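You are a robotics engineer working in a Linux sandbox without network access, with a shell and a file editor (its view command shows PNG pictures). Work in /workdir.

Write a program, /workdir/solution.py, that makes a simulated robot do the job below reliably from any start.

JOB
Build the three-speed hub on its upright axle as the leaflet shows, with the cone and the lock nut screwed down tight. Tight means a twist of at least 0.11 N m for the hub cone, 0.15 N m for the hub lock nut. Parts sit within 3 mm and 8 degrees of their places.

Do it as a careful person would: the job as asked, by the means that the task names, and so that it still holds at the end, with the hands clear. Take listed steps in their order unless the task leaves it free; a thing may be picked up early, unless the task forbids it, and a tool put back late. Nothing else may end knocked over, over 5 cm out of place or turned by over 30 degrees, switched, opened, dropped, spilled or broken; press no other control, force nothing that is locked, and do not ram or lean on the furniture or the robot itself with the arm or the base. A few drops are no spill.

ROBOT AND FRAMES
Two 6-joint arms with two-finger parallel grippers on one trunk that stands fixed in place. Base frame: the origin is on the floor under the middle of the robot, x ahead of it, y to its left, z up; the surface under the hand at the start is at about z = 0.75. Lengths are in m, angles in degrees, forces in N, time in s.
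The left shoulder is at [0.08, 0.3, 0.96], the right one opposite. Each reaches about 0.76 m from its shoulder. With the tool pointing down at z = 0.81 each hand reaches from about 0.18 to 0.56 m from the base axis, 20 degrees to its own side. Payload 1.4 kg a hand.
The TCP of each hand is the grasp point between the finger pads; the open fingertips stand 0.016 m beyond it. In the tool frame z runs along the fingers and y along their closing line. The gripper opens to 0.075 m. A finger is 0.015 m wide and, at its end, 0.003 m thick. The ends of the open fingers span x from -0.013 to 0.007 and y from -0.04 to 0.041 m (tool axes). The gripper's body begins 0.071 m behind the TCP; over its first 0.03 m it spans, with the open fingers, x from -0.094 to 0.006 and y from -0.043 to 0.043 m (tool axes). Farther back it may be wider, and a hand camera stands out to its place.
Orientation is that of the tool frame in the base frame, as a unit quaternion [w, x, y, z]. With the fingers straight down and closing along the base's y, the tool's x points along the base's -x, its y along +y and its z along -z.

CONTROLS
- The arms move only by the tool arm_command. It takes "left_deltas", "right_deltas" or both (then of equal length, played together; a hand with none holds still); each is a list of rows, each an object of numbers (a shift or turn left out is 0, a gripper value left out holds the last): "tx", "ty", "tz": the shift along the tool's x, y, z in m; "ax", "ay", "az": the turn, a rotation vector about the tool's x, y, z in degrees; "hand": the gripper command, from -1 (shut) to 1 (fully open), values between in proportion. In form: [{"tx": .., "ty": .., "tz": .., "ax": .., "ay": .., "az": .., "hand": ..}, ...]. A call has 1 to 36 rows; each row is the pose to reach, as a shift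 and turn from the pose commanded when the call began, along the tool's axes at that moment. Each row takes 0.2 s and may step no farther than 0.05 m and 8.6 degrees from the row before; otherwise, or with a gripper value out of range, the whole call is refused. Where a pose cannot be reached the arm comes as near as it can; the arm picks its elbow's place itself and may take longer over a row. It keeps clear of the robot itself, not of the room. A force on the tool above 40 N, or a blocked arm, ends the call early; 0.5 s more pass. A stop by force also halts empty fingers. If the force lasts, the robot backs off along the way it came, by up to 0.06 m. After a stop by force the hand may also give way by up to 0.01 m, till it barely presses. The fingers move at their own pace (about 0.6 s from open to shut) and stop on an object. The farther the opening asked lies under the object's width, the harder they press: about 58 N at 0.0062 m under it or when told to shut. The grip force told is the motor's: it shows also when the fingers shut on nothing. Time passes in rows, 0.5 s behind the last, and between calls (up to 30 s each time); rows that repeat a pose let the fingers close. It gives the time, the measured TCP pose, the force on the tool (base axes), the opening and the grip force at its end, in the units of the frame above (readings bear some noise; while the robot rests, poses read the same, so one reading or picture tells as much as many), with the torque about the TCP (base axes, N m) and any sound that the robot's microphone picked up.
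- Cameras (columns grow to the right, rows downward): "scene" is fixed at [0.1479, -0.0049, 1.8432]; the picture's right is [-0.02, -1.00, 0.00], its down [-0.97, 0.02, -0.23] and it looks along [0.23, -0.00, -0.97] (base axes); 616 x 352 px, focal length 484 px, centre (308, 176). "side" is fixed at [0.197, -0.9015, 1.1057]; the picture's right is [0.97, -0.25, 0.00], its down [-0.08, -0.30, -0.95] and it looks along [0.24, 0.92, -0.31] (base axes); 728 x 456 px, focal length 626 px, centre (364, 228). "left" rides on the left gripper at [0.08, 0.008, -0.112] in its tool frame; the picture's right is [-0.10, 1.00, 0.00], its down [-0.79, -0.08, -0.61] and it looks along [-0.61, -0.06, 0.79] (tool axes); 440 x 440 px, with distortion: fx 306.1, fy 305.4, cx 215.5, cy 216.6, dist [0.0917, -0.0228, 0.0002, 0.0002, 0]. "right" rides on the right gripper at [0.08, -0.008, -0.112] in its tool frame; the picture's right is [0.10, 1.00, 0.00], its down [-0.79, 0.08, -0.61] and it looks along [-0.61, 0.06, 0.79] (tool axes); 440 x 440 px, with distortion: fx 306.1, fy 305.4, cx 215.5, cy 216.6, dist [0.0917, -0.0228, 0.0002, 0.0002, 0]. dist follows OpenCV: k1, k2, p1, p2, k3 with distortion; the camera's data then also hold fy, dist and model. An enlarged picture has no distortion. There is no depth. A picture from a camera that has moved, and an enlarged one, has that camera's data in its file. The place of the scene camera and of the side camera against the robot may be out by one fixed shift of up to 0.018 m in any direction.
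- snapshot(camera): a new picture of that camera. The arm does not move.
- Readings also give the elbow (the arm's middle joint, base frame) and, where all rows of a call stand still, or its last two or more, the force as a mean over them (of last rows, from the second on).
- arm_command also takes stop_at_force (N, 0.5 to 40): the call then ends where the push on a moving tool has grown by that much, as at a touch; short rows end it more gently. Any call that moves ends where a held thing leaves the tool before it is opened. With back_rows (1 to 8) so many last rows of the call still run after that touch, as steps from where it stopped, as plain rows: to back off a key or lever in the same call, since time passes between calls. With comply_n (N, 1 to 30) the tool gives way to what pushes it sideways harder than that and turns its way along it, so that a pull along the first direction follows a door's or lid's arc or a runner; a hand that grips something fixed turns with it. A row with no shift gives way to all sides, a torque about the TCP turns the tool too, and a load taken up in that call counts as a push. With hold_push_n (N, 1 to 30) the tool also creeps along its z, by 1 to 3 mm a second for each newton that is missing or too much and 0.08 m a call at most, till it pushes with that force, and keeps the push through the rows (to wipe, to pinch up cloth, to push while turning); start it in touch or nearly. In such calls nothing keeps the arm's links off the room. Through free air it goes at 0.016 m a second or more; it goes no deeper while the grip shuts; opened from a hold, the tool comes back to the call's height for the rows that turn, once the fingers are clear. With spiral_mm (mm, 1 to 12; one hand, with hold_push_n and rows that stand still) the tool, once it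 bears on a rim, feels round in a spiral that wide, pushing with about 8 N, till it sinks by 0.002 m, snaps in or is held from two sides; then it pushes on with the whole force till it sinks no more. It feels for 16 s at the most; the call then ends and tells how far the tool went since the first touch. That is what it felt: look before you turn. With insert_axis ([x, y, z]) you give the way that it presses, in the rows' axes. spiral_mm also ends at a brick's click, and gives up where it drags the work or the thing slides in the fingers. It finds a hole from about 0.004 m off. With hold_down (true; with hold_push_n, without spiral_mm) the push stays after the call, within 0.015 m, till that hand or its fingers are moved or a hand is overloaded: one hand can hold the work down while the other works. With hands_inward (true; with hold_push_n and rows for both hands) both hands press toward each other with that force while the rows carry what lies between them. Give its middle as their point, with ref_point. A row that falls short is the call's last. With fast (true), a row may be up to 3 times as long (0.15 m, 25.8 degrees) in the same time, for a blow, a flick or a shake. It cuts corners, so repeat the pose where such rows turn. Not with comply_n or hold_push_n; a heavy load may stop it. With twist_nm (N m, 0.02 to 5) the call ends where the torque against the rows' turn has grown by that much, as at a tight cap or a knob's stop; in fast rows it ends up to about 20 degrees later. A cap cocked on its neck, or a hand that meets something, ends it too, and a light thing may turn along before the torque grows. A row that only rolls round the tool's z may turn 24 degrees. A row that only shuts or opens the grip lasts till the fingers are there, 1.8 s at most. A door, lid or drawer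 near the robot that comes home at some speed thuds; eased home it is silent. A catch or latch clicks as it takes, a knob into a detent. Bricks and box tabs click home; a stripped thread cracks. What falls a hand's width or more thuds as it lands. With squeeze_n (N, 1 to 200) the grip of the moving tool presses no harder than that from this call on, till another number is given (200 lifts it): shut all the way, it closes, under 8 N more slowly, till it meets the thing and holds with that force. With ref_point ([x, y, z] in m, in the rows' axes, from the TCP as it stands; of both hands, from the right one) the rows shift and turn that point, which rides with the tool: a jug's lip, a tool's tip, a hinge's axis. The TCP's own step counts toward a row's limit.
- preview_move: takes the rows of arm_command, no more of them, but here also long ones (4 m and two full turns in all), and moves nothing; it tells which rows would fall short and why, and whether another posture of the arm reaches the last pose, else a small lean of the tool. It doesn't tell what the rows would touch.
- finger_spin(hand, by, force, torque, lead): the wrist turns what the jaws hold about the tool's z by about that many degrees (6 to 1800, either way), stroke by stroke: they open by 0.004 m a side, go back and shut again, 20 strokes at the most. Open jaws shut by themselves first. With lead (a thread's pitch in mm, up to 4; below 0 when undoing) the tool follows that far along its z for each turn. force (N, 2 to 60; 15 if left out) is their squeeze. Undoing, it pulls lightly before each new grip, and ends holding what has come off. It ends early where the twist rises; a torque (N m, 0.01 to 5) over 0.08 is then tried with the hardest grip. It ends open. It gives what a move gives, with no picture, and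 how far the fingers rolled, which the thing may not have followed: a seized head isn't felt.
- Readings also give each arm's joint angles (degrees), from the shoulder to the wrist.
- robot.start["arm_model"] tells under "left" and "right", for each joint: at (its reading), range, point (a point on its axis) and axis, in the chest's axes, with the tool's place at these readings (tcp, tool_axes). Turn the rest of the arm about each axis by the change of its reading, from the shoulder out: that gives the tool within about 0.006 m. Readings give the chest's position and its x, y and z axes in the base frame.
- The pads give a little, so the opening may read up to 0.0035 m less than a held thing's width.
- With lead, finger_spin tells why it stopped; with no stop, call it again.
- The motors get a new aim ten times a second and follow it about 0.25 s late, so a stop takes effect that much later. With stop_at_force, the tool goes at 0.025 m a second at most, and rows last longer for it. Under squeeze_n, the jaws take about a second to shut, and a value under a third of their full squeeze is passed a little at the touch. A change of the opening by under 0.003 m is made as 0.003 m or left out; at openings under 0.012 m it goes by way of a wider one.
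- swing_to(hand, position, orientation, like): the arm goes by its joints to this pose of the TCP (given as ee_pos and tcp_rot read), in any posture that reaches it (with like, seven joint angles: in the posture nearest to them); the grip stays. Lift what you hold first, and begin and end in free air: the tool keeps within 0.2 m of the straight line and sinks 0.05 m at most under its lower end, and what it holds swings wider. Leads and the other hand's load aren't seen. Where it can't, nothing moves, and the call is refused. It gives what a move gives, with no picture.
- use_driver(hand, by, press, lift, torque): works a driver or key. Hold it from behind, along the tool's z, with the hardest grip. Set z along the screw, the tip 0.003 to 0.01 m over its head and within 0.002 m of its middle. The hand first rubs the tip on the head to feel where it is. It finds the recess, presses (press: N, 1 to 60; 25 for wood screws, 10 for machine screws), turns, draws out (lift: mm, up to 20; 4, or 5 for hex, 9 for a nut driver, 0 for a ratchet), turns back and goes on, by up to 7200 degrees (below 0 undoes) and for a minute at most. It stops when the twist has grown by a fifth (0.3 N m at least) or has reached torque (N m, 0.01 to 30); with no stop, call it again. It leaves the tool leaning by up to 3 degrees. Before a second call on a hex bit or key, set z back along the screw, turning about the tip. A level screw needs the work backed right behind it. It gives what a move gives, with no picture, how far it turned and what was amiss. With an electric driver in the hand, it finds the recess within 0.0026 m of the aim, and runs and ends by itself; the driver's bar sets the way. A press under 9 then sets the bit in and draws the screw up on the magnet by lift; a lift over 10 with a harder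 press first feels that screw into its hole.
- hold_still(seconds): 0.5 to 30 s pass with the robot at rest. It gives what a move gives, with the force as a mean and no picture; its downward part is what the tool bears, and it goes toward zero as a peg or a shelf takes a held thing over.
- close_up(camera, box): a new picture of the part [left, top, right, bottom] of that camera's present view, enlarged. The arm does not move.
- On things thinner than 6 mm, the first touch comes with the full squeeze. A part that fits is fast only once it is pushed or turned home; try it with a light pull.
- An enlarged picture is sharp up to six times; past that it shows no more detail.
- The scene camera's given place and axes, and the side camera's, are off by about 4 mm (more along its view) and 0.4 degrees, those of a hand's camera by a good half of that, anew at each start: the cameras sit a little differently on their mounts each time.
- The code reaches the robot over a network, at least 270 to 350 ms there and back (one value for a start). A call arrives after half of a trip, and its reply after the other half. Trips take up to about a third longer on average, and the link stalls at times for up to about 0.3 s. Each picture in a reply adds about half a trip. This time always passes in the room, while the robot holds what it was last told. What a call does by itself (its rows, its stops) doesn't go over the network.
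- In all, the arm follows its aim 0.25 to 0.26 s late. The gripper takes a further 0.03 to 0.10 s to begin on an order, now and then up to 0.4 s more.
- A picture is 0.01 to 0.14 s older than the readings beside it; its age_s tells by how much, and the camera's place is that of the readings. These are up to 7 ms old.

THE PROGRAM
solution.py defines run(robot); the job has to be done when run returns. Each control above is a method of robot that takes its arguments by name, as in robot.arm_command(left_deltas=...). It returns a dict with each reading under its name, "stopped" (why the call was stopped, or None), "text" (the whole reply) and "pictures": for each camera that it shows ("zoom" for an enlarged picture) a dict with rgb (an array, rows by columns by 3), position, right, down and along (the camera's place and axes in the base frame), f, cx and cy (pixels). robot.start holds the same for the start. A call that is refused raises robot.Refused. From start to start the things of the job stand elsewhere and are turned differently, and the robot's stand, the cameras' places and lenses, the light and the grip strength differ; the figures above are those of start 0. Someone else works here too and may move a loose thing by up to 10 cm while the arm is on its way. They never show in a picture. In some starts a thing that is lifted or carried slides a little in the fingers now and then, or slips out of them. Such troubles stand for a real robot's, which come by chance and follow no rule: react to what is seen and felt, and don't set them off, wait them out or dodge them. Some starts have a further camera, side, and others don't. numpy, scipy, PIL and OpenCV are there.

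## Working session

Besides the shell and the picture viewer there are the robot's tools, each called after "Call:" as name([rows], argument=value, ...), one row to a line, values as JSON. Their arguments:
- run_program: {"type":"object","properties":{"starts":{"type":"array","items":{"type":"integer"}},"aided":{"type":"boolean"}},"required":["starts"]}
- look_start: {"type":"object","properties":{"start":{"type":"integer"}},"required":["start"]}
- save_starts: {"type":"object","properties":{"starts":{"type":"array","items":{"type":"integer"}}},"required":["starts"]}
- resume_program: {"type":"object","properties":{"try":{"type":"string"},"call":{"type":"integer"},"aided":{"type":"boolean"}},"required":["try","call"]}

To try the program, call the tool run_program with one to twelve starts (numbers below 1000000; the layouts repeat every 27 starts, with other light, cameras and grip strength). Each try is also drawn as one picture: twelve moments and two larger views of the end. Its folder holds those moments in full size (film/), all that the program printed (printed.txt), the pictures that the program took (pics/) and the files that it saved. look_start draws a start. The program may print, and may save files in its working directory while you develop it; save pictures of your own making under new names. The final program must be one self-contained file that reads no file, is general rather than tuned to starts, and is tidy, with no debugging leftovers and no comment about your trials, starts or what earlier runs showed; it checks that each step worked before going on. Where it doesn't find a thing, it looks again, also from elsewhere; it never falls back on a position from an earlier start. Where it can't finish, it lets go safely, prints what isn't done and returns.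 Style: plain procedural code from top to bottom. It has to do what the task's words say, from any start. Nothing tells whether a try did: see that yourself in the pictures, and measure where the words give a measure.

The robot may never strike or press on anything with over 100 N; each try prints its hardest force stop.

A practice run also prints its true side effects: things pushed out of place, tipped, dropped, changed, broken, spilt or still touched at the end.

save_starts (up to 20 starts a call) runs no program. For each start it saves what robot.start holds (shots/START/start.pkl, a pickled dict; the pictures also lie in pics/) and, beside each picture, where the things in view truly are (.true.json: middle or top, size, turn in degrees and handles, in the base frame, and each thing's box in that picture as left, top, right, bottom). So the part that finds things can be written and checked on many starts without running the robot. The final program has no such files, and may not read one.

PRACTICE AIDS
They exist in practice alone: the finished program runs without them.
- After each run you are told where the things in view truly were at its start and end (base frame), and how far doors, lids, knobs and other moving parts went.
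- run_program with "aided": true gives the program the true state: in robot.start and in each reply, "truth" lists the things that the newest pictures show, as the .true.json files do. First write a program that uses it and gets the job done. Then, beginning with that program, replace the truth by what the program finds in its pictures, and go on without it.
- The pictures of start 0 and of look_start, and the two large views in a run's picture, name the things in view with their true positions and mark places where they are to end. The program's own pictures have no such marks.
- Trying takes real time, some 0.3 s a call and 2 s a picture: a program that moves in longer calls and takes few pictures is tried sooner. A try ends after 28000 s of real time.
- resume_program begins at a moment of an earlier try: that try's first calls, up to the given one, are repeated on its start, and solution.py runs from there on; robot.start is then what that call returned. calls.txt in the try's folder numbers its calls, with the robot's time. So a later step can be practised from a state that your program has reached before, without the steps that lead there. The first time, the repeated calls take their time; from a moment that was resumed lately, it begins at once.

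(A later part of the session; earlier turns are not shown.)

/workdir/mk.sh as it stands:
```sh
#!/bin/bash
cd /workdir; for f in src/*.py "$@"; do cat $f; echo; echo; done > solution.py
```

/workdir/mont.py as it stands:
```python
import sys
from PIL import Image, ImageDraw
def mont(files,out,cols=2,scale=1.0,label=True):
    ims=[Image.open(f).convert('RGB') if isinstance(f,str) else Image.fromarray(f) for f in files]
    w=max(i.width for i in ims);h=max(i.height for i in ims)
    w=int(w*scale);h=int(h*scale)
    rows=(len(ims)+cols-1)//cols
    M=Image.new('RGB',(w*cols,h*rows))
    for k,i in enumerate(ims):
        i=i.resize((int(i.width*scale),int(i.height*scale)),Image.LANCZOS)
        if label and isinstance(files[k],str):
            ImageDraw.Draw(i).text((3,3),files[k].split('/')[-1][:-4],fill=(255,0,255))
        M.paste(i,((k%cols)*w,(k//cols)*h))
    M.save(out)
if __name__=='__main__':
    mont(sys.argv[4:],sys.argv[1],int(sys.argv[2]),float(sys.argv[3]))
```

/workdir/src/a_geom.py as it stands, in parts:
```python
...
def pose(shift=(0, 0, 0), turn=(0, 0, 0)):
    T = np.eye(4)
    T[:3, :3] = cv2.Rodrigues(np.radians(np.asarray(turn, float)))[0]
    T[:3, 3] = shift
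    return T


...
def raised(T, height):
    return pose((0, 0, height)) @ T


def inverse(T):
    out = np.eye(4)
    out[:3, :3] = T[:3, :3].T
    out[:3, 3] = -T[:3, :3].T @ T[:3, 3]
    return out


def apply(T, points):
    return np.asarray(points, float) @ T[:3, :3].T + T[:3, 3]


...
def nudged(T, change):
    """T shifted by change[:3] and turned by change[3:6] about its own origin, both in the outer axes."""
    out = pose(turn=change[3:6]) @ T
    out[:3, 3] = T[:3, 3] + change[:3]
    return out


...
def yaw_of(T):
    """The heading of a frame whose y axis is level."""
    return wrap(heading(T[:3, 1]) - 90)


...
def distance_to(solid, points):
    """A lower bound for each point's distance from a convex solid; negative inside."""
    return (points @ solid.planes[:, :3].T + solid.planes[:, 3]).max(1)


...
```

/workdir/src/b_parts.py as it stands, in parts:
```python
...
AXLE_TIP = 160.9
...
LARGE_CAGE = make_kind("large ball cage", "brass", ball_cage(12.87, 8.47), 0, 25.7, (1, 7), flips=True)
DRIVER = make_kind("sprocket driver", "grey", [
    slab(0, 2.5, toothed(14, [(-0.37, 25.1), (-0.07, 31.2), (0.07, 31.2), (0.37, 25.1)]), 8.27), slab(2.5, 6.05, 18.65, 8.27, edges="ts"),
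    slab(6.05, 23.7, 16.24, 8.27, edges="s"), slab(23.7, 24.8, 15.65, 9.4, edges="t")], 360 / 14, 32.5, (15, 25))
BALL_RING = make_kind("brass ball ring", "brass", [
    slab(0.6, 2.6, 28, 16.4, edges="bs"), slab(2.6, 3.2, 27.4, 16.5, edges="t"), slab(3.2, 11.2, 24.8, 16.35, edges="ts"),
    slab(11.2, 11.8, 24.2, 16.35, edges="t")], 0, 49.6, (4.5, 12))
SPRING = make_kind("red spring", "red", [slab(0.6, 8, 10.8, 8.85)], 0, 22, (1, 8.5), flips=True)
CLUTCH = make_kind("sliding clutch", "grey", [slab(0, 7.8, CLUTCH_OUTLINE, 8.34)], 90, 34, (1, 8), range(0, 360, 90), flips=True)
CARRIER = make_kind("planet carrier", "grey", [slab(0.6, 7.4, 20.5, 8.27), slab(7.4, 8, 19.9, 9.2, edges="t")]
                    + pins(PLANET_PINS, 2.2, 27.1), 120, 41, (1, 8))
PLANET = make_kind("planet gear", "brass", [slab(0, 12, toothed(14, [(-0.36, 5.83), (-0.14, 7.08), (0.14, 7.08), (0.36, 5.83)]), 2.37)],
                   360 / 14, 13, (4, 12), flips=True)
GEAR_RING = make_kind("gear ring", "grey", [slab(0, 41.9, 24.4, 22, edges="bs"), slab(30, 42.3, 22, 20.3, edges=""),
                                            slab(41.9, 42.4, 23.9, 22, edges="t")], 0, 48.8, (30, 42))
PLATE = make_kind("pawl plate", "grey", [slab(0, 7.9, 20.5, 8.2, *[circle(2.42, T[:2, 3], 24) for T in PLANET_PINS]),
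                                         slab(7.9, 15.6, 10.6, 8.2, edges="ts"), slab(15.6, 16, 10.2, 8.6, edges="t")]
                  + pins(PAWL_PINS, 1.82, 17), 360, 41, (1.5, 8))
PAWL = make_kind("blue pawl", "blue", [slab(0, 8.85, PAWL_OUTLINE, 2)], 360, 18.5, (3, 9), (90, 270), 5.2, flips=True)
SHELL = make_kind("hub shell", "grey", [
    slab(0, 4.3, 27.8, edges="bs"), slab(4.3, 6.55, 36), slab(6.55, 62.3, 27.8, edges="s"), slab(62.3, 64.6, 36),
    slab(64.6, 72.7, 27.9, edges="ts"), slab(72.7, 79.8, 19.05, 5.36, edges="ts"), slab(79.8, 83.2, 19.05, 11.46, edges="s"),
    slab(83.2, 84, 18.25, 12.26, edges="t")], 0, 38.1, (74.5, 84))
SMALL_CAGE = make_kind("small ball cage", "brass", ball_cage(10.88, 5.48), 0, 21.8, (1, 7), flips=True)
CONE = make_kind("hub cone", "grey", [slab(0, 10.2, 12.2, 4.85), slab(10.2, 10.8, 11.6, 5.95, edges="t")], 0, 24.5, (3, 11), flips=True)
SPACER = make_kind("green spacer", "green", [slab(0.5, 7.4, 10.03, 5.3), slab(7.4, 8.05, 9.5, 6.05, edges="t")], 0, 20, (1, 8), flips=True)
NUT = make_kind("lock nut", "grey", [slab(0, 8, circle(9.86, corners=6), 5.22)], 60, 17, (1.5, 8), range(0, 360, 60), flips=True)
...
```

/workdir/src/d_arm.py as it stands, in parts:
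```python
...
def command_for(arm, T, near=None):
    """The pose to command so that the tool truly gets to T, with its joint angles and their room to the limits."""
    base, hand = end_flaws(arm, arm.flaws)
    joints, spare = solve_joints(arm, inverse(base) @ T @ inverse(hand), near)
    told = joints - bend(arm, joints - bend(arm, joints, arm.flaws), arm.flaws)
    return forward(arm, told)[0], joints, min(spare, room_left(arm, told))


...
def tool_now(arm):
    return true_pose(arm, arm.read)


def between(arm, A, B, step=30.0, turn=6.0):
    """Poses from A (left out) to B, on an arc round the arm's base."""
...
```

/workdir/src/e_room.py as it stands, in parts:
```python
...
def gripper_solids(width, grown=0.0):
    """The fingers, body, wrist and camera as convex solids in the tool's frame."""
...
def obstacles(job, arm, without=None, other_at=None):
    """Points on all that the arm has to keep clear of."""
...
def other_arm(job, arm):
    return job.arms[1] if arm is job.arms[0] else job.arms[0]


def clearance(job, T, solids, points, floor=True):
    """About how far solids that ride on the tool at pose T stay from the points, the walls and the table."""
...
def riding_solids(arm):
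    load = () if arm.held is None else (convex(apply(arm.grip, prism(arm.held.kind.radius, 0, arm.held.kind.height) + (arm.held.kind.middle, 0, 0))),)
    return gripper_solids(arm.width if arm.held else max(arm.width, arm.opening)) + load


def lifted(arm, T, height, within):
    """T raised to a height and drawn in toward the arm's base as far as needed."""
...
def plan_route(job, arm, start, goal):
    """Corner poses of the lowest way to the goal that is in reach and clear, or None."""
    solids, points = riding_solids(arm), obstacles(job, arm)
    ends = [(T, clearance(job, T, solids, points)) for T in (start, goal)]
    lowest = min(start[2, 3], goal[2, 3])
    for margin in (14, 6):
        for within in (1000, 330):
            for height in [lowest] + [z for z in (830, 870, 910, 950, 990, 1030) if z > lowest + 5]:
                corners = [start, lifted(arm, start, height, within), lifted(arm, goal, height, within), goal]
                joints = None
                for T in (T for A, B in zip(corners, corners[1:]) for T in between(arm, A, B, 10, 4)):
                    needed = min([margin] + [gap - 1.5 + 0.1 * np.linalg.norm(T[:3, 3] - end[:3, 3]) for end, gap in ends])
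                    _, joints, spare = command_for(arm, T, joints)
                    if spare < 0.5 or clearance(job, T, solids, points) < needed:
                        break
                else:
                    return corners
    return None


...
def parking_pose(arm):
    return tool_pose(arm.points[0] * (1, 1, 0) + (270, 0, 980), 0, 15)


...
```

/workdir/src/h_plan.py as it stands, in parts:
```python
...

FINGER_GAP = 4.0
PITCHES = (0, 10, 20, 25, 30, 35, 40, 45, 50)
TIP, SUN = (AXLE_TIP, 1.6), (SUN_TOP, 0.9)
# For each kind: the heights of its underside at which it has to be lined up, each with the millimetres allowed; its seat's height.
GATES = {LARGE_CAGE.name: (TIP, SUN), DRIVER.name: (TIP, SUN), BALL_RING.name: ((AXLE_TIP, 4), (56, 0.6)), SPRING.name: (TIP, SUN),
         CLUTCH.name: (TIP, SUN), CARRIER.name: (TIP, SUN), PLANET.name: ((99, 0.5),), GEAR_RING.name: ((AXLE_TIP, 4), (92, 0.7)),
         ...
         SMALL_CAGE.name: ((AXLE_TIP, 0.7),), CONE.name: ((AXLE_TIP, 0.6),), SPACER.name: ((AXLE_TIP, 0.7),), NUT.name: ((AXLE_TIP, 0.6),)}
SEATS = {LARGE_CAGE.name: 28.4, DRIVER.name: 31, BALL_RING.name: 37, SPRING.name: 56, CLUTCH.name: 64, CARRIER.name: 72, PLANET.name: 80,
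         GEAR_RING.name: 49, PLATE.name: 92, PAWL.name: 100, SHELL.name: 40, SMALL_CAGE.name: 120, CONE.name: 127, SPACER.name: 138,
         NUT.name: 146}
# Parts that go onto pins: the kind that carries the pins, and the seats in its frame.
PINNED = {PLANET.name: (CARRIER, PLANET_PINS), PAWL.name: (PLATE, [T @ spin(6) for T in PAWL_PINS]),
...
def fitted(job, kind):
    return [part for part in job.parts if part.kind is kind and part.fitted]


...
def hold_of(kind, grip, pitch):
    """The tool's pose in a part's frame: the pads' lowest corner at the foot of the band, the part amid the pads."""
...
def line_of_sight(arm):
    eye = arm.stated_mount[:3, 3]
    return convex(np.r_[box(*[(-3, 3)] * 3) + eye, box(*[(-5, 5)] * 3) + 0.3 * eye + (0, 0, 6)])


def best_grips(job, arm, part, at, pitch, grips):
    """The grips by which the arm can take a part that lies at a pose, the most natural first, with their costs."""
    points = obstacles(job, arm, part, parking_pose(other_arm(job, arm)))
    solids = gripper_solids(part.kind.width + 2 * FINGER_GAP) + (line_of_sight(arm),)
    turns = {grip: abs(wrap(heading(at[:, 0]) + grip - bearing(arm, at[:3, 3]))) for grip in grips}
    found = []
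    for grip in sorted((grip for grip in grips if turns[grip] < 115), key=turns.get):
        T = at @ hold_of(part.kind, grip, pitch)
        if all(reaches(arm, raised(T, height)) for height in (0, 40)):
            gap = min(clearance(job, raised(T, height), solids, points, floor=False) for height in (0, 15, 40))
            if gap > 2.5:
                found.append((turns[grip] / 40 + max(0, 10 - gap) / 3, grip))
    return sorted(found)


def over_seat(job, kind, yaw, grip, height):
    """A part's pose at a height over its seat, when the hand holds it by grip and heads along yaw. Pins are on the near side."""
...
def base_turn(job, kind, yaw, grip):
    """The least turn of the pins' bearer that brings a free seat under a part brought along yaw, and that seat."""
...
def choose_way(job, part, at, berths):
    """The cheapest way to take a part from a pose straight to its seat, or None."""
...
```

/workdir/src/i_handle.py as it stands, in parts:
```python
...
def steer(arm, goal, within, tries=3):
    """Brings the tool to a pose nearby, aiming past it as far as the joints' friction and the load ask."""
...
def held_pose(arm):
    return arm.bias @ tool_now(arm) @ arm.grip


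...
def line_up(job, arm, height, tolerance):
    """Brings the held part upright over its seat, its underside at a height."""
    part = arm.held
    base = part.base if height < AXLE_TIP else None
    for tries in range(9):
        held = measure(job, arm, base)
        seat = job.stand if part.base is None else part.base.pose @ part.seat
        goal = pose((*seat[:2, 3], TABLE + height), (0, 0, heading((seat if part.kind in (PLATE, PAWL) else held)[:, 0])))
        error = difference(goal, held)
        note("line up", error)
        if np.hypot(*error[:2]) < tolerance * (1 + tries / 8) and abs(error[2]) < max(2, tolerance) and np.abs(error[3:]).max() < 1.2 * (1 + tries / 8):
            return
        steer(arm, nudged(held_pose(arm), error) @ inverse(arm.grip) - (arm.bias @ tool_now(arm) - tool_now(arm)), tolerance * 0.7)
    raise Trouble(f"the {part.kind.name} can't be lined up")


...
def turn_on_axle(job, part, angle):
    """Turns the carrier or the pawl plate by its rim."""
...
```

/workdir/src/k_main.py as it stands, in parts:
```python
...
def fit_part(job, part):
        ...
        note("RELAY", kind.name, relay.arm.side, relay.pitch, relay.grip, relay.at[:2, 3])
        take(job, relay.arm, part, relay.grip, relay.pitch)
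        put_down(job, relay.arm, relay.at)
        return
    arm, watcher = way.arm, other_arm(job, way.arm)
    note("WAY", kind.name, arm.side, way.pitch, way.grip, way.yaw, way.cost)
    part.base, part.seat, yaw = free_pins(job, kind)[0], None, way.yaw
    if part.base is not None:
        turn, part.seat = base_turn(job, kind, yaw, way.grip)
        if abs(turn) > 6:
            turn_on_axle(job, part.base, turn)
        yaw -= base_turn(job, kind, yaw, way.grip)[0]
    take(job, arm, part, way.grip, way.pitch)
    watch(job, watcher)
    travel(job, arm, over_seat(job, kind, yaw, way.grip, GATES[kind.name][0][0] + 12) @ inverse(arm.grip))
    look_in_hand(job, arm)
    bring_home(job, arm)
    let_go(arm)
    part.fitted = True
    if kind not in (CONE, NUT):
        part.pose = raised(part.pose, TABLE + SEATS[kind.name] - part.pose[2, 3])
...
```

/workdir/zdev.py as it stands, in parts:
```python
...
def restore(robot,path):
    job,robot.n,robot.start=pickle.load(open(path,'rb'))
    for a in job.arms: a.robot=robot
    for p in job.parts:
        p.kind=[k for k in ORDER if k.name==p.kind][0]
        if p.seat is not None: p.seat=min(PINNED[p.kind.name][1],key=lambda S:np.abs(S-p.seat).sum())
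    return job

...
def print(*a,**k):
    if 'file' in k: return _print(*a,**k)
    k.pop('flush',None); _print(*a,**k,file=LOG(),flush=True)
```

```bash
cd /workdir && python - <<'EOF'
s=open('src/i_handle.py').read()
s=s.replace("steer(arm, nudged(held_pose(arm), error) @ inverse(arm.grip) - (arm.bias @ tool_now(arm) - tool_now(arm)), tolerance * 0.7)","steer(arm, inverse(arm.bias) @ nudged(held_pose(arm), error) @ inverse(arm.grip), tolerance * 0.7)")
open('src/i_handle.py','w').write(s)
s=open('src/k_main.py').read()
s=s.replace('''        turn, part.seat = base_turn(job, kind, yaw, way.grip)
        if abs(turn) > 6:
            turn_on_axle(job, part.base, turn)
        yaw -= base_turn(job, kind, yaw, way.grip)[0]
''','''        turn = base_turn(job, kind, yaw, way.grip)[0]
        if abs(turn) > 6:
            turn_on_axle(job, part.base, turn)
        turn, part.seat = base_turn(job, kind, yaw, way.grip)
        yaw -= turn
''')
open('src/k_main.py','w').write(s)
EOF
./mk.sh zdev.py x5.py; python -c "import solution"
```

```text
(no output)
```

Call:
run_program(starts=[0,27])

```text
start 0: the program ran to its end; ended at 476 s after 368 calls; force stops 0; side effects: none; picture: runs/017_start0/film.png
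truly, at the start (base frame, m): large hub ball cage middle [0.436, -0.236, 0.753], turned 66.0 degrees; sprocket driver middle [0.301, 0.285, 0.762], turned -131.0 degrees; brass ball ring middle [0.556, 0.297, 0.756], turned 57.0 degrees; red clutch spring middle [0.268, 0.03, 0.754], turned 122.0 degrees; sliding clutch middle [0.412, 0.287, 0.754], turned 44.0 degrees; planet carrier middle [0.233, -0.069, 0.764], turned 62.0 degrees; toothed gear ring middle [0.235, -0.295, 0.771], turned -39.0 degrees; pawl plate middle [0.338, -0.043, 0.759], turned -170.0 degrees; hub shell middle [0.467, -0.361, 0.792], turned -130.0 degrees; small hub ball cage middle [0.38, -0.239, 0.753], turned 103.0 degrees; green axle spacer middle [0.386, -0.397, 0.754], turned 79.0 degrees; planet gear middle [0.323, 0.028, 0.756], turned 55.0 degrees; planet gear middle [0.461, -0.018, 0.756], turned 50.0 degrees; planet gear middle [0.501, 0.117, 0.756], turned 83.0 degrees; blue pawl middle [0.289, -0.393, 0.755], turned 96.0 degrees; blue pawl middle [0.289, -0.09, 0.755], turned 168.0 degrees
truly, at the end (base frame, m): large hub ball cage middle [0.395, -0.055, 0.782], turned 51.0 degrees; sprocket driver middle [0.395, -0.055, 0.793], turned 156.0 degrees; brass ball ring middle [0.395, -0.056, 0.795], turned 40.0 degrees; red clutch spring middle [0.395, -0.055, 0.81], turned 171.0 degrees; sliding clutch middle [0.395, -0.055, 0.819], turned 73.0 degrees; planet carrier middle [0.395, -0.055, 0.836], turned -23.0 degrees; toothed gear ring middle [0.235, -0.295, 0.771], turned -39.0 degrees; pawl plate middle [0.338, -0.043, 0.759], turned -170.0 degrees; hub shell middle [0.467, -0.361, 0.792], turned -130.0 degrees; small hub ball cage middle [0.38, -0.239, 0.753],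 turned 103.0 degrees; green axle spacer middle [0.386, -0.397, 0.754], turned 79.0 degrees; planet gear middle [0.323, 0.028, 0.756], turned 55.0 degrees; planet gear middle [0.461, -0.018, 0.756], turned 50.0 degrees; planet gear middle [0.501, 0.117, 0.756], turned 83.0 degrees; blue pawl middle [0.289, -0.393, 0.755], turned 96.0 degrees; blue pawl middle [0.289, -0.09, 0.755], turned 168.0 degrees

start 27: the program ran to its end; ended at 518 s after 400 calls; force stops 0; side effects: none; picture: runs/017_start27/film.png
truly, at the start (base frame, m): large hub ball cage middle [0.436, -0.236, 0.753], turned 66.0 degrees; sprocket driver middle [0.301, 0.285, 0.762], turned -131.0 degrees; brass ball ring middle [0.556, 0.297, 0.756], turned 57.0 degrees; red clutch spring middle [0.268, 0.03, 0.754], turned 122.0 degrees; sliding clutch middle [0.412, 0.287, 0.754], turned 44.0 degrees; planet carrier middle [0.233, -0.069, 0.764], turned 62.0 degrees; toothed gear ring middle [0.235, -0.295, 0.771], turned -39.0 degrees; pawl plate middle [0.338, -0.043, 0.759], turned -170.0 degrees; hub shell middle [0.467, -0.361, 0.792], turned -130.0 degrees; small hub ball cage middle [0.38, -0.239, 0.753], turned 103.0 degrees; green axle spacer middle [0.386, -0.397, 0.754], turned 79.0 degrees; planet gear middle [0.323, 0.028, 0.756], turned 55.0 degrees; planet gear middle [0.461, -0.018, 0.756], turned 50.0 degrees; planet gear middle [0.501, 0.117, 0.756], turned 83.0 degrees; blue pawl middle [0.289, -0.393, 0.755], turned 96.0 degrees; blue pawl middle [0.289, -0.09, 0.755], turned 168.0 degrees
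truly, at the end (base frame, m): large hub ball cage middle [0.395, -0.055, 0.782], turned 49.0 degrees; sprocket driver middle [0.395, -0.055, 0.793], turned 153.0 degrees; brass ball ring middle [0.395, -0.055, 0.795], turned 43.0 degrees; red clutch spring middle [0.395, -0.055, 0.81], turned 171.0 degrees; sliding clutch middle [0.395, -0.055, 0.819], turned 73.0 degrees; planet carrier middle [0.395, -0.055, 0.836], turned -23.0 degrees; toothed gear ring middle [0.235, -0.295, 0.771], turned -39.0 degrees; pawl plate middle [0.338, -0.043, 0.759], turned -170.0 degrees; hub shell middle [0.467, -0.361, 0.792], turned -130.0 degrees; small hub ball cage middle [0.38, -0.239, 0.753], turned 103.0 degrees; green axle spacer middle [0.386, -0.397, 0.754], turned 79.0 degrees; planet gear middle [0.323, 0.028, 0.756], turned 55.0 degrees; planet gear middle [0.461, -0.018, 0.756], turned 50.0 degrees; planet gear middle [0.501, 0.117, 0.756], turned 83.0 degrees; blue pawl middle [0.289, -0.393, 0.755], turned 96.0 degrees; blue pawl middle [0.289, -0.09, 0.755], turned 168.0 degrees
```

```bash
cd /workdir; for s in 0 27; do grep -E "WAY|hub|wiggle|TROUBLE|call |calls|CHECK|Error" runs/017_start$s/log.txt | cut -c1-150; done; grep -A40 "WAY brass" runs/017_start0/log.txt | grep -E "lower|line|hand" | cut -c1-250
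```

```text
CHECKPOINT 0 call 60 t 78.8
60 79 WAY large ball cage right 40 320 6.77 2.43
112 144 hub large ball cage [-0.91 0.45 29. 0.33 46.91] [-0.36 -0.51 -0.11] [0.73 0.86]
113 144 hub large ball cage [-0.47 -0.18 28.39 0.25 46.91] [0.11 0.14 -0.15] [0.74 0.83]
CHECKPOINT 1 call 113 t 143.8
113 144 WAY sprocket driver left 40 200 -16.47 3.17
168 217 hub sprocket driver [0.42 0.46 29.42 0.12 143.11] [-0.22 -0.11 0.12] [0.65 0.84]
169 217 hub sprocket driver [0.17 -0.74 29.52 0.27 142.91] [-0.33 0.22 0.26] [0.65 0.82]
CHECKPOINT 2 call 169 t 216.9
169 217 WAY brass ball ring left 40 300 -16.47 2.4
226 288 hub brass ball ring [0.11 -0.66 38.12 0.32 43.33] [0.29 0.29 -0.36] [0.6 0.81]
227 288 hub brass ball ring [-0.26 -0.41 38.48 0.54 43.33] [0.2 -0.36 -0.32] [0.64 0.8]
CHECKPOINT 3 call 227 t 288.5
227 288 WAY red spring left 30 170 -16.47 2.07
276 349 hub red spring [1.03 0.56 53.9 1.18 173.38] [-0.04 -0.01 0.03] [0.66 0.81]
277 349 hub red spring [0.32 -0.46 54.77 1.29 173.4] [-0.12 0.06 -0.02] [0.69 0.82]
CHECKPOINT 4 call 277 t 349.3
277 349 WAY sliding clutch left 30 270 -16.47 2.82
321 407 hub sliding clutch [0.59 0.01 63.52 0.44 73.48] [-0.24 -0.24 0.23] [0.73 0.79]
322 407 hub sliding clutch [0.65 -0.8 63.35 0.22 73.49] [-0.32 0.26 0.3] [0.7 0.8]
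CHECKPOINT 5 call 322 t 406.7
322 407 WAY planet carrier right 30 30 6.77 4.14
367 473 hub planet carrier [0.35 -0.41 71.48 0.41 -23.14] [0.14 -0.47 -0.33] [0.72 0.81]
368 473 hub planet carrier [-0.2 -0.3 72.01 0.27 -22.73] [0.32 0.2 -0.3] [0.7 0.78]
CHECKPOINT 6 call 368 t 473.0
calls 368 wall 395 in calls 355 cpu 42
CHECKPOINT 0 call 60 t 78.2
60 78 WAY large ball cage right 40 320 6.74 2.44
108 138 wiggle 3.0 59.36 [-7.7, -4.1, 8.6]
109 142 wiggle 4.5 58.35 [-8.2, -5.0, 8.6]
116 151 hub large ball cage [0.02 -0.67 27.85 0.94 46.26] [-0.19 -0.55 -0.28] [0.74 0.85]
117 151 hub large ball cage [-0.29 -0.12 28.1 0.16 46.26] [0.07 0.03 -0.11] [0.73 0.79]
CHECKPOINT 1 call 117 t 151.0
117 151 WAY sprocket driver left 40 200 -16.41 3.17
175 226 hub sprocket driver [0.66 0.14 29.7 0.03 141.44] [0.03 -0.21 -0.22] [0.67 0.84]
176 226 hub sprocket driver [0.57 -0.7 29.73 0.08 141.34] [-0.09 0.17 0.1] [0.67 0.82]
CHECKPOINT 2 call 176 t 226.5
176 226 WAY brass ball ring left 40 300 -16.41 2.4
219 287 wiggle 3.0 53.85 [1.6, -1.2, 1.8]
220 290 wiggle 4.5 53.56 [0.6, -0.5, 2.4]
221 293 wiggle 6.0 53.57 [1.2, -0.2, 3.1]
222 296 wiggle 7.5 50.29 [0.0, -1.5, 1.3]
229 305 hub brass ball ring [-0.16 -0.06 38.24 0.3 44.12] [0.56 0.15 -0.73] [0.6 0.81]
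230 305 hub brass ball ring [-0.63 0.58 38.79 0.25 44.12] [0.52 -0.43 -0.54] [0.67 0.82]
CHECKPOINT 3 call 230 t 304.7
230 305 WAY red spring left 30 170 -16.41 2.08
295 379 hub red spring [0.14 -0.3 54.84 0.77 173.34] [0.02 -0.29 -0.26] [0.66 0.81]
296 379 hub red spring [0.14 -0.65 54.7 1.46 173.36] [-0.01 0.01 -0.11] [0.79 0.82]
CHECKPOINT 4 call 296 t 379.3
296 379 WAY sliding clutch left 30 270 -16.41 2.83
350 447 hub sliding clutch [1.07 0.58 63.16 0.29 73.54] [-0.11 -0.4 -0.12] [0.72 0.78]
351 447 hub sliding clutch [0.74 -0.55 63.46 0.14 73.5] [-0.16 0.2 0.17] [0.75 0.79]
CHECKPOINT 5 call 351 t 446.8
351 447 WAY planet carrier right 30 30 6.74 3.96
399 515 hub planet carrier [-0.23 0.58 72.06 0.43 -22.98] [0.09 -0.59 -0.3] [0.74 0.84]
400 515 hub planet carrier [-0.45 -0.02 72.15 0.52 -22.55] [0.33 0.28 -0.63] [0.68 0.8]
CHECKPOINT 6 call 400 t 514.9
calls 400 wall 449 in calls 409 cpu 42
180 236 hand left brass ball ring 0.57 [0.41 -0.05 -0.64 -0.17 0.11 0.]
182 243 hand left brass ball ring 0.61 [0.11 -0.06 -2.98 -0.33 -0.95 0.]
184 243 line up [3.32 -2.07 -6.34 -0.11 0.28 0.]
189 249 line up [0.18 1.27 0.97 -0.28 0.29 -0.]
192 253 lower 155.9 [0.6 -0.6 161.3 -0.2] [1.2 -0.2 158.8 -0.3] [0.3 0.5 155.5 0.3]
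195 259 lower 63 [0.4 -0.5 121.5 -0.3] [1.1 -0.8 87.2 -0.9] [1.8 -0.6 62.1 0.9]
197 259 line up [-1.52 1.32 -2.96 -0.16 0.42 0.]
202 263 line up [-0.74 -0.71 0.81 -0.32 0.35 0.]
207 268 line up [-1.15 -0.24 -0.29 -0.26 0.39 0.]
211 271 line up [-0.48 -0.99 0.52 -0.4 0.29 -0.]
216 275 line up [-0.16 -0.85 0.17 -0.45 0.19 -0.]
220 281 lower 51.46 [-0.2 -0.3 58.3 -1.3] [0. -1.4 56.9 -0.8] [0.4 -1. 55.1 0.1] [0.5 -0.8 52.1 0.9]
220 281 lower 52.09
```

```bash
cd /workdir && python - <<'EOF'
s=open('src/h_plan.py').read()
a=s.index('SEATS = {'); b=s.index('# Parts that go onto pins')
s=s[:a]+'''SEATS = {LARGE_CAGE.name: 28.3, DRIVER.name: 29.6, BALL_RING.name: 38.4, SPRING.name: 54.7, CLUTCH.name: 63.4, CARRIER.name: 72,
         PLANET.name: 80, GEAR_RING.name: 50, PLATE.name: 92, PAWL.name: 100, SHELL.name: 41.5, SMALL_CAGE.name: 121, CONE.name: 128,
         SPACER.name: 139, NUT.name: 147}
'''+s[b:]
s=s.replace("(56, 0.6)","(54, 0.6)")
open('src/h_plan.py','w').write(s)
EOF
sed -i "s/^RESUME=.*/RESUME=('017_start0',6,18)/" x5.py; ./mk.sh zdev.py x5.py
```

```text
(no output)
```

Call:
resume_program(try="017_start0", call=368)

```text
start 0: the program ran to its end; ended at 722 s after 164 calls; force stops 0; side effects: none; picture: runs/018_start0/film.png
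truly, at the start (base frame, m): large hub ball cage middle [0.436, -0.236, 0.753], turned 66.0 degrees; sprocket driver middle [0.301, 0.285, 0.762], turned -131.0 degrees; brass ball ring middle [0.556, 0.297, 0.756], turned 57.0 degrees; red clutch spring middle [0.268, 0.03, 0.754], turned 122.0 degrees; sliding clutch middle [0.412, 0.287, 0.754], turned 44.0 degrees; planet carrier middle [0.233, -0.069, 0.764], turned 62.0 degrees; toothed gear ring middle [0.235, -0.295, 0.771], turned -39.0 degrees; pawl plate middle [0.338, -0.043, 0.759], turned -170.0 degrees; hub shell middle [0.467, -0.361, 0.792], turned -130.0 degrees; small hub ball cage middle [0.38, -0.239, 0.753], turned 103.0 degrees; green axle spacer middle [0.386, -0.397, 0.754], turned 79.0 degrees; planet gear middle [0.323, 0.028, 0.756], turned 55.0 degrees; planet gear middle [0.461, -0.018, 0.756], turned 50.0 degrees; planet gear middle [0.501, 0.117, 0.756], turned 83.0 degrees; blue pawl middle [0.289, -0.393, 0.755], turned 96.0 degrees; blue pawl middle [0.289, -0.09, 0.755], turned 168.0 degrees
truly, at the end (base frame, m): large hub ball cage middle [0.395, -0.055, 0.782], turned 51.0 degrees; sprocket driver middle [0.395, -0.055, 0.793], turned 156.0 degrees; brass ball ring middle [0.395, -0.056, 0.795], turned 40.0 degrees; red clutch spring middle [0.395, -0.055, 0.81], turned 180.0 degrees; sliding clutch middle [0.395, -0.055, 0.819], turned 125.0 degrees; planet carrier middle [0.395, -0.055, 0.836], turned -178.0 degrees; toothed gear ring middle [0.235, -0.295, 0.771], turned -39.0 degrees; pawl plate middle [0.338, -0.043, 0.759], turned -170.0 degrees; hub shell middle [0.467, -0.361, 0.792], turned -130.0 degrees; small hub ball cage middle [0.38, -0.239, 0.753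], turned 103.0 degrees; green axle spacer middle [0.386, -0.397, 0.754], turned 79.0 degrees; planet gear middle [0.407, -0.047, 0.837], turned -146.0 degrees; planet gear middle [0.395, -0.069, 0.837], turned -156.0 degrees; planet gear middle [0.382, -0.048, 0.837], turned 72.0 degrees; blue pawl middle [0.289, -0.393, 0.755], turned 96.0 degrees; blue pawl middle [0.289, -0.09, 0.755], turned 168.0 degrees
```

```bash
cd /workdir; cat > lg.sh <<'EOF'
#!/bin/bash
grep -E "${2:-WAY|RELAY|hub|wiggle|TROUBLE|call |calls|Error|Trouble|stroke|swing}" /workdir/runs/$1/log.txt | cut -c1-${3:-170}
EOF
chmod +x lg.sh; ./lg.sh 018_start0; tail -n 14 runs/018_start0/log.txt | cut -c1-200
```

```text
368 476 WAY planet gear right 30 350 6.77 1.94
415 537 hub planet gear [-13.43 -2.37 79.08 0.69 18.88] [0.41 0.09 -0.25] [0.65 0.82]
416 537 hub planet gear [-14.01 -1.92 79.79 0.8 16.74] [0.13 0.16 -0.14] [0.63 0.78]
CHECKPOINT 7 call 416 t 536.6
416 537 WAY planet gear left 30 250 -26.47 4.98
420 554 hub planet carrier [0.69 0.02 71.56 0.31 -23.4] [1.4 0.27 -0.2] [0.68 0.72]
427 565 stroke 87.5 [0.04, -0.12, -0.07] [-3.4, -1.5, -0.8] 40.3 [-0.55 -0.61 0.06 -0.02 -0.35 -0.19] None
429 566 hub planet carrier [-0.14 -0.01 71.95 0.27 64.88] [-1.43 0.06 0.56] [0.7 0.62]
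465 618 hub planet gear [-12.63 6.75 79.12 0.78 68.94] [-0.04 0.45 -0.21] [0.71 0.82]
466 618 hub planet gear [-13.06 6.32 79.72 1.18 70.07] [-0.04 -0.07 0.02] [0.63 0.82]
CHECKPOINT 8 call 466 t 618.5
466 618 WAY planet gear left 30 250 -26.47 4.68
470 636 hub planet carrier [0.63 -0.12 71.39 0.17 64.33] [1.76 0.27 -0.47] [0.66 0.73]
476 647 stroke 117.58 [0.02, -0.07, -0.07] [-6.3, -2.7, -0.1] 40.3 [0.02 -1.94 1.48 -0.18 -0.43 -0.58] None
478 649 hub planet carrier [-0.22 0.31 72.19 0.42 -179.59] [-1.75 -0.21 1.06] [0.68 0.62]
529 713 hub planet gear [-12.7 6.97 79.33 0.52 80.82] [-0.33 0.57 -0.1] [0.68 0.81]
530 713 hub planet gear [-12.77 6.5 79.56 0.95 81.21] [-0.21 -0.01 0.17] [0.69 0.82]
CHECKPOINT 9 call 530 t 713.4
530 713 WAY gear ring left 35 300 -16.47 3.64
TROUBLE the left arm has no clear way
    raise Trouble(f"the {arm.side} arm has no clear way")
<run_path>.Trouble: the left arm has no clear way
calls 532 wall 286 in calls 256 cpu 31
  File "solution.py", line 1572, in go
    try: fit_part(job,part)
         ~~~~~~~~^^^^^^^^^^
  File "solution.py", line 1474, in fit_part
    take(job, arm, part, way.grip, way.pitch)
    ~~~~^^^^^^^^^^^^^^^^^^^^^^^^^^^^^^^^^^^^^
  File "solution.py", line 1107, in take
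    travel(job, arm, raised(part.pose @ hold, above))
    ~~~~~~^^^^^^^^^^^^^^^^^^^^^^^^^^^^^^^^^^^^^^^^^^^
  File "solution.py", line 764, in travel
    raise Trouble(f"the {arm.side} arm has no clear way")
<run_path>.Trouble: the left arm has no clear way

calls 532 wall 286 in calls 256 cpu 31
```

```bash
cd /workdir && tail -n 3 runs/018_start0/calls.txt; head -n 2 runs/018_start0/calls.txt; python - <<'EOF'
s=open('src/h_plan.py').read()
s=s.replace('''    points = obstacles(job, arm, part, parking_pose(other_arm(job, arm)))
    solids = gripper_solids(part.kind.width + 2 * FINGER_GAP) + (line_of_sight(arm),)
''','''    if arm.outward * at[1, 3] < -CROSSING:
        return []
    points = obstacles(job, arm, part, parking_pose(other_arm(job, arm)))
    solids = gripper_solids(part.kind.width + 2 * FINGER_GAP) + (line_of_sight(arm),)
''')
s=s.replace("FINGER_GAP = 4.0\n","FINGER_GAP = 4.0\nCROSSING = 150.0  # how far a hand may reach into the other's half\n")
open('src/h_plan.py','w').write(s)
EOF
sed -i "s/^RESUME=.*/RESUME=('018_start0',9,18)/" x5.py; ./mk.sh zdev.py x5.py
```

```text
530 715.3 s close_up
531 720.4 s arm_command
532 721.8 s arm_command
1 1.1 s swing_to
2 2.9 s arm_command
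```

Call:
resume_program(try="018_start0", call=530)

```text
start 0: the program ran to its end; ended at 811 s after 63 calls; force stops 0; side effects: gearhub pawl plate is still touched; picture: runs/019_start0/film.png
truly, at the start (base frame, m): large hub ball cage middle [0.436, -0.236, 0.753], turned 66.0 degrees; sprocket driver middle [0.301, 0.285, 0.762], turned -131.0 degrees; brass ball ring middle [0.556, 0.297, 0.756], turned 57.0 degrees; red clutch spring middle [0.268, 0.03, 0.754], turned 122.0 degrees; sliding clutch middle [0.412, 0.287, 0.754], turned 44.0 degrees; planet carrier middle [0.233, -0.069, 0.764], turned 62.0 degrees; toothed gear ring middle [0.235, -0.295, 0.771], turned -39.0 degrees; pawl plate middle [0.338, -0.043, 0.759], turned -170.0 degrees; hub shell middle [0.467, -0.361, 0.792], turned -130.0 degrees; small hub ball cage middle [0.38, -0.239, 0.753], turned 103.0 degrees; green axle spacer middle [0.386, -0.397, 0.754], turned 79.0 degrees; planet gear middle [0.323, 0.028, 0.756], turned 55.0 degrees; planet gear middle [0.461, -0.018, 0.756], turned 50.0 degrees; planet gear middle [0.501, 0.117, 0.756], turned 83.0 degrees; blue pawl middle [0.289, -0.393, 0.755], turned 96.0 degrees; blue pawl middle [0.289, -0.09, 0.755], turned 168.0 degrees
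truly, at the end (base frame, m): sprocket driver middle [0.395, -0.055, 0.793], turned 156.0 degrees; brass ball ring middle [0.395, -0.056, 0.795], turned 40.0 degrees; red clutch spring middle [0.395, -0.055, 0.81], turned 180.0 degrees; sliding clutch middle [0.395, -0.055, 0.819], turned 125.0 degrees; planet carrier middle [0.395, -0.055, 0.836], turned -178.0 degrees; toothed gear ring middle [0.395, -0.054, 0.822], turned -136.0 degrees; pawl plate middle [0.335, -0.04, 0.774], turned -170.0 degrees; hub shell middle [0.467, -0.361, 0.792], turned -130.0 degrees; small hub ball cage middle [0.38, -0.239, 0.753], turned 103.0 degrees; green axle spacer middle [0.386, -0.397, 0.754], turned 79.0 degrees; planet gear middle [0.407, -0.047, 0.837], turned -146.0 degrees; planet gear middle [0.395, -0.069, 0.837], turned -156.0 degrees; planet gear middle [0.382, -0.048, 0.837], turned 72.0 degrees; blue pawl middle [0.289, -0.393, 0.755], turned 96.0 degrees; blue pawl middle [0.289, -0.09, 0.755], turned 168.0 degrees; hub cone middle [0.538, -0.051, 0.755], turned -96.0 degrees
```

```bash
cd /workdir; cut -c1-210 runs/019_start0/log.txt | grep -v measure | grep -v "^  "; cat runs/019_start0/printed.txt | tail -n 5
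```

```text
530 715 WAY gear ring right 25 140 6.77 4.69
533 725 look right gear ring 0.75 [-0.06 1.2 -0.39 0.31 0.2 0.]
534 727 steer [0.8 1.7 -7.7] [-0.2 -0.2 -0.1] [-0.2 -0.2 -0.1 -0.4 0.2 0.1]
538 731 steer [-1.2 -0.4 0.5] [1.1 -0.3 0.6] [1.1 -0.5 0.7] [0.4 -0.4 0.3 -0.4 -0.1 0.1]
539 731 look right gear ring 0.72 [0.18 0.89 0.34 0.29 0.11 -0.]
540 733 width 47.7 57.3
542 735 hand right gear ring 0.73 [0.3 -1.22 0.29 0.55 0.11 0.]
544 744 hand right gear ring 0.74 [-0.05 -0.04 -0.11 -0.13 0.15 0.]
546 744 line up [3.27 3. -4.77 0.26 -0.8 0.]
547 747 steer [2.6 2.8 -4.8] [-0.7 0.5 -0.] [-0.7 0.5 -0. 0.3 -0.2 0.5]
549 747 line up [0.44 -0.14 -0.45 0.26 -0.37 0.]
553 753 lower 155.9 [-0.7 1.3 163. 0.8] [-0.5 0.2 159.4 -1.1] [-0.2 0.6 156.8 0.4] [-0.4 1. 156. -0.1]
555 757 lower 99 [0.4 -0.5 120.5 2.5] [-1. -0.6 99.1 0.3]
557 757 line up [0.73 -0.02 -3.17 0.02 0.32 0.]
559 760 steer [1. -0. -3.1] [-0.5 -0.7 0.2] [-0.1 -0.3 0.3] [-0.1 -0.3 0.3 0. 0.3 -0.]
561 760 line up [-0.08 -0.59 -0. 0.11 0.28 0.]
565 766 lower 87 [-0.2 -0.1 93. -0.4] [0.1 0.1 91.1 0.3] [-0.3 -0.3 88.1 -0.4] [0.3 -0.2 85.9 -0.4]
570 772 lower 50 [0. -0.1 76.4 0.7] [-0.6 -0.1 66.6 0.] [-0. -0.2 56.1 1.9] [-1. 0.2 51.2 0.2] [-0.4 0.5 49.3 1.6]
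575 779 anchor right stand 0.73 [0.17 0.92 0.15 -0.04 0.06 0.02]
576 779 hub gear ring [0.55 0.04 48.98 0.7 -133.24] [0.07 0.66 0.7] [0.72 0.77]
577 779 hub gear ring [0.23 1.32 49.44 0.36 -133.24] [-0.37 -0.06 0.27] [0.73 0.79]
CHECKPOINT 10 call 577 t 779.2
577 779 WAY pawl plate left 30 160 -16.47 4.42
581 795 look left pawl plate 0.79 [-0.25 0.48 -0.62 -0.15 -0.09 0.02]
582 797 steer [0.5 1.7 -9.5] [-0.9 0.8 0.] [-0.9 0.8 0. 0.5 0.3 0.]
586 802 steer [-1.4 0.8 -1.5] [0.5 -1.3 0.9] [0.8 -1. 0.7] [0. 0.5 -0.7 0.5 0.4 0.1]
587 802 look left pawl plate 0.77 [0.64 0.4 0.12 -0.17 -0.16 0.15]
588 804 width 40.0 57.7
590 805 hand left pawl plate 0.74 [0.23 -0.1 -0.27 -0.25 -0.08 0.31]
593 810 anchor right stand 0.69 [-0.16 1.75 -0.36 -0.05 0.02 0.14]
TROUBLE the left arm has no clear way
n run
<run_path>.Trouble: the left arm has no clear way

calls 593 wall 101 in calls 86 cpu 15
```

```bash
cd /workdir && cat > t34.py <<'EOF'
from dev import *
exec(open('zdev.py').read().split('_LOG=[]')[0])
R=SimpleNamespace(n=0,start=None)
job=restore(R,'runs/019_start0/cp_10.pkl')
part=[p for p in job.parts if p.kind is PLATE][0]; arm=job.arms[1]
t=time.time(); way=choose_way(job,part,part.pose,{}); print(time.time()-t,way.grip,way.yaw,way.pitch)
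hold=hold_of(PLATE,160,30); arm.held=part; arm.grip=inverse(hold); arm.width=40; arm.opening=0
part.base=fitted(job,CARRIER)[0]; turn,part.seat=base_turn(job,PLATE,way.yaw,160); print(turn)
A=raised(part.pose@hold,24); B=over_seat(job,PLATE,way.yaw-turn,160,AXLE_TIP+12)@hold
solids,points=riding_solids(arm),obstacles(job,arm)
print(clearance(job,A,solids,points),clearance(job,B,solids,points),command_for(arm,A)[2],command_for(arm,B)[2],A[:3,3],B[:3,3],yaw_of(A),yaw_of(B))
for h in range(0,180,15):
    T=raised(A,h); L=apply(inverse(T),points); print(h,round(command_for(arm,T)[2]),[round(distance_to(s,L).min()) for s in solids])
print(plan_route(job,arm,A,B) is None)
EOF
python t34.py
```

```text
7.05452561378479 160 -16.46932743123721 30
1.9605122955827596
5.592045208732316 11.999988030258354 67.69669164615803 40.45505145976227 [330.98 -38.59 791.49] [388.85 -49.42 940.39] -10.0 -18.429839726819978
0 68 [20, 23, 17, 17, 19, 23, 14, 14, 46, 7, 9, 28, 79, 112, 7]
15 67 [22, 24, 17, 17, 21, 24, 14, 14, 52, 8, 9, 41, 79, 118, 7]
30 64 [24, 24, 17, 17, 24, 24, 15, 16, 61, 16, 20, 38, 79, 114, 12]
45 61 [25, 27, 23, 27, 25, 27, 23, 27, 61, 29, 33, 38, 79, 105, 13]
60 58 [25, 39, 32, 40, 25, 39, 32, 40, 61, 42, 46, 38, 92, 99, 13]
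75 55 [25, 43, 41, 53, 25, 43, 41, 53, 60, 55, 59, 38, 96, 98, 13]
90 52 [36, 44, 50, 66, 36, 44, 50, 66, 68, 68, 72, 38, 94, 97, 22]
105 49 [44, 44, 59, 79, 44, 44, 59, 73, 73, 81, 72, 38, 85, 97, 30]
120 46 [45, 45, 70, 92, 45, 45, 65, 73, 72, 88, 71, 38, 80, 92, 33]
135 43 [45, 55, 83, 105, 45, 55, 55, 72, 71, 87, 66, 38, 75, 88, 33]
150 39 [45, 68, 96, 114, 45, 61, 56, 71, 70, 86, 66, 38, 66, 88, 33]
165 36 [53, 81, 109, 110, 53, 55, 55, 67, 66, 82, 62, 38, 66, 80, 33]
True
```

```bash
cd /workdir && cat >> t34.py <<'EOF'
for height in (950,990):
    corners=[A,lifted(arm,A,height,1000),lifted(arm,B,height,1000),B]
    print([ (round(T[2,3]),round(clearance(job,T,solids,points),1),round(clearance(job,T,solids,points[:0]),1)) for P,Q in zip(corners,corners[1:]) for T in between(arm,P,Q,10,4)])
EOF
python t34.py | tail -n 2 | sed 's/np.float64//g'
```

```text
[(801, (5.6), (5.6)), (811, (5.6), (5.6)), (821, (12.0), (13.5)), (831, (13.5), (23.4)), (841, (13.5), (26.5)), (851, (13.5), (34.5)), (861, (13.5), (44.4)), (871, (13.5), (54.3)), (881, (21.4), (64.2)), (891, (24.2), (74.1)), (900, (33.3), (84.0)), (910, (33.3), (93.9)), (920, (33.3), (103.8)), (930, (33.3), (113.7)), (940, (33.3), (123.6)), (950, (33.3), (125.4)), (950, (25.2), (132.7)), (950, (21.6), (133.5)), (950, (21.6), (133.5)), (950, (21.6), (133.5)), (950, (21.6), (133.5)), (950, (21.6), (133.5)), (950, (18.8), (133.5)), (940, (12.0), (123.9))]
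[(801, (5.6), (5.6)), (811, (5.6), (5.6)), (821, (12.0), (13.6)), (831, (13.5), (23.5)), (841, (13.5), (26.5)), (851, (13.5), (34.6)), (861, (13.5), (44.5)), (871, (13.5), (54.4)), (881, (21.5), (64.3)), (891, (24.4), (74.3)), (901, (33.3), (84.2)), (911, (33.3), (94.1)), (921, (33.3), (104.0)), (930, (33.3), (114.0)), (940, (33.3), (123.9)), (950, (33.3), (125.4)), (960, (33.3), (129.9)), (970, (37.9), (139.8)), (980, (37.9), (140.8)), (990, (37.9), (140.8)), (990, (39.3), (148.7)), (990, (41.1), (156.3)), (990, (43.5), (159.6)), (990, (46.2), (159.6)), (990, (49.5), (163.0)), (990, (53.2), (170.8)), (990, (53.0), (173.5)), (980, (44.4), (163.6)), (970, (35.8), (153.7)), (960, (27.2), (143.8)), (950, (19.0), (133.8)), (940, (12.0), (123.9))]
```

```bash
cd /workdir && python - <<'EOF'
s=open('src/e_room.py').read()
s=s.replace("gap - 1.5 + 0.1 * np.linalg.norm(T[:3, 3] - end[:3, 3])","gap - 1.5 + np.linalg.norm((T - end)[:3, 3] * (0.2, 0.2, 0.02))")
open('src/e_room.py','w').write(s)
s=open('src/h_plan.py').read()
s=s.replace("GEAR_RING.name: 50,","GEAR_RING.name: 49.5,")
open('src/h_plan.py','w').write(s)
EOF
sed -i "s/^RESUME=.*/RESUME=('019_start0',10,18)/" x5.py; ./mk.sh zdev.py x5.py
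```

```text
(no output)
```

Call:
resume_program(try="019_start0", call=577)

```text
start 0: the program ran to its end; ended at 924 s after 103 calls; force stops 0; side effects: none; picture: runs/020_start0/film.png
truly, at the start (base frame, m): large hub ball cage middle [0.436, -0.236, 0.753], turned 66.0 degrees; sprocket driver middle [0.301, 0.285, 0.762], turned -131.0 degrees; brass ball ring middle [0.556, 0.297, 0.756], turned 57.0 degrees; red clutch spring middle [0.268, 0.03, 0.754], turned 122.0 degrees; sliding clutch middle [0.412, 0.287, 0.754], turned 44.0 degrees; planet carrier middle [0.233, -0.069, 0.764], turned 62.0 degrees; toothed gear ring middle [0.235, -0.295, 0.771], turned -39.0 degrees; pawl plate middle [0.338, -0.043, 0.759], turned -170.0 degrees; hub shell middle [0.467, -0.361, 0.792], turned -130.0 degrees; small hub ball cage middle [0.38, -0.239, 0.753], turned 103.0 degrees; green axle spacer middle [0.386, -0.397, 0.754], turned 79.0 degrees; planet gear middle [0.323, 0.028, 0.756], turned 55.0 degrees; planet gear middle [0.461, -0.018, 0.756], turned 50.0 degrees; planet gear middle [0.501, 0.117, 0.756], turned 83.0 degrees; blue pawl middle [0.289, -0.393, 0.755], turned 96.0 degrees; blue pawl middle [0.289, -0.09, 0.755], turned 168.0 degrees
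truly, at the end (base frame, m): sprocket driver middle [0.395, -0.055, 0.793], turned 156.0 degrees; brass ball ring middle [0.395, -0.056, 0.795], turned 40.0 degrees; red clutch spring middle [0.395, -0.055, 0.81], turned -179.0 degrees; sliding clutch middle [0.395, -0.055, 0.819], turned 127.0 degrees; planet carrier middle [0.395, -0.055, 0.836], turned -174.0 degrees; toothed gear ring middle [0.395, -0.055, 0.822], turned -134.0 degrees; pawl plate middle [0.395, -0.056, 0.851], turned -174.0 degrees; hub shell middle [0.467, -0.361, 0.792], turned -130.0 degrees; small hub ball cage middle [0.38, -0.239, 0.753], turned 103.0 degrees; green axle spacer middle [0.386, -0.397, 0.754], turned 79.0 degrees; planet gear middle [0.407, -0.047, 0.837], turned -142.0 degrees; planet gear middle [0.397, -0.07, 0.837], turned -152.0 degrees; planet gear middle [0.382, -0.049, 0.837], turned 76.0 degrees; blue pawl middle [0.38, -0.062, 0.855], turned -176.0 degrees; blue pawl middle [0.289, -0.09, 0.755], turned 168.0 degrees; hub cone middle [0.538, -0.051, 0.755], turned -96.0 degrees
```

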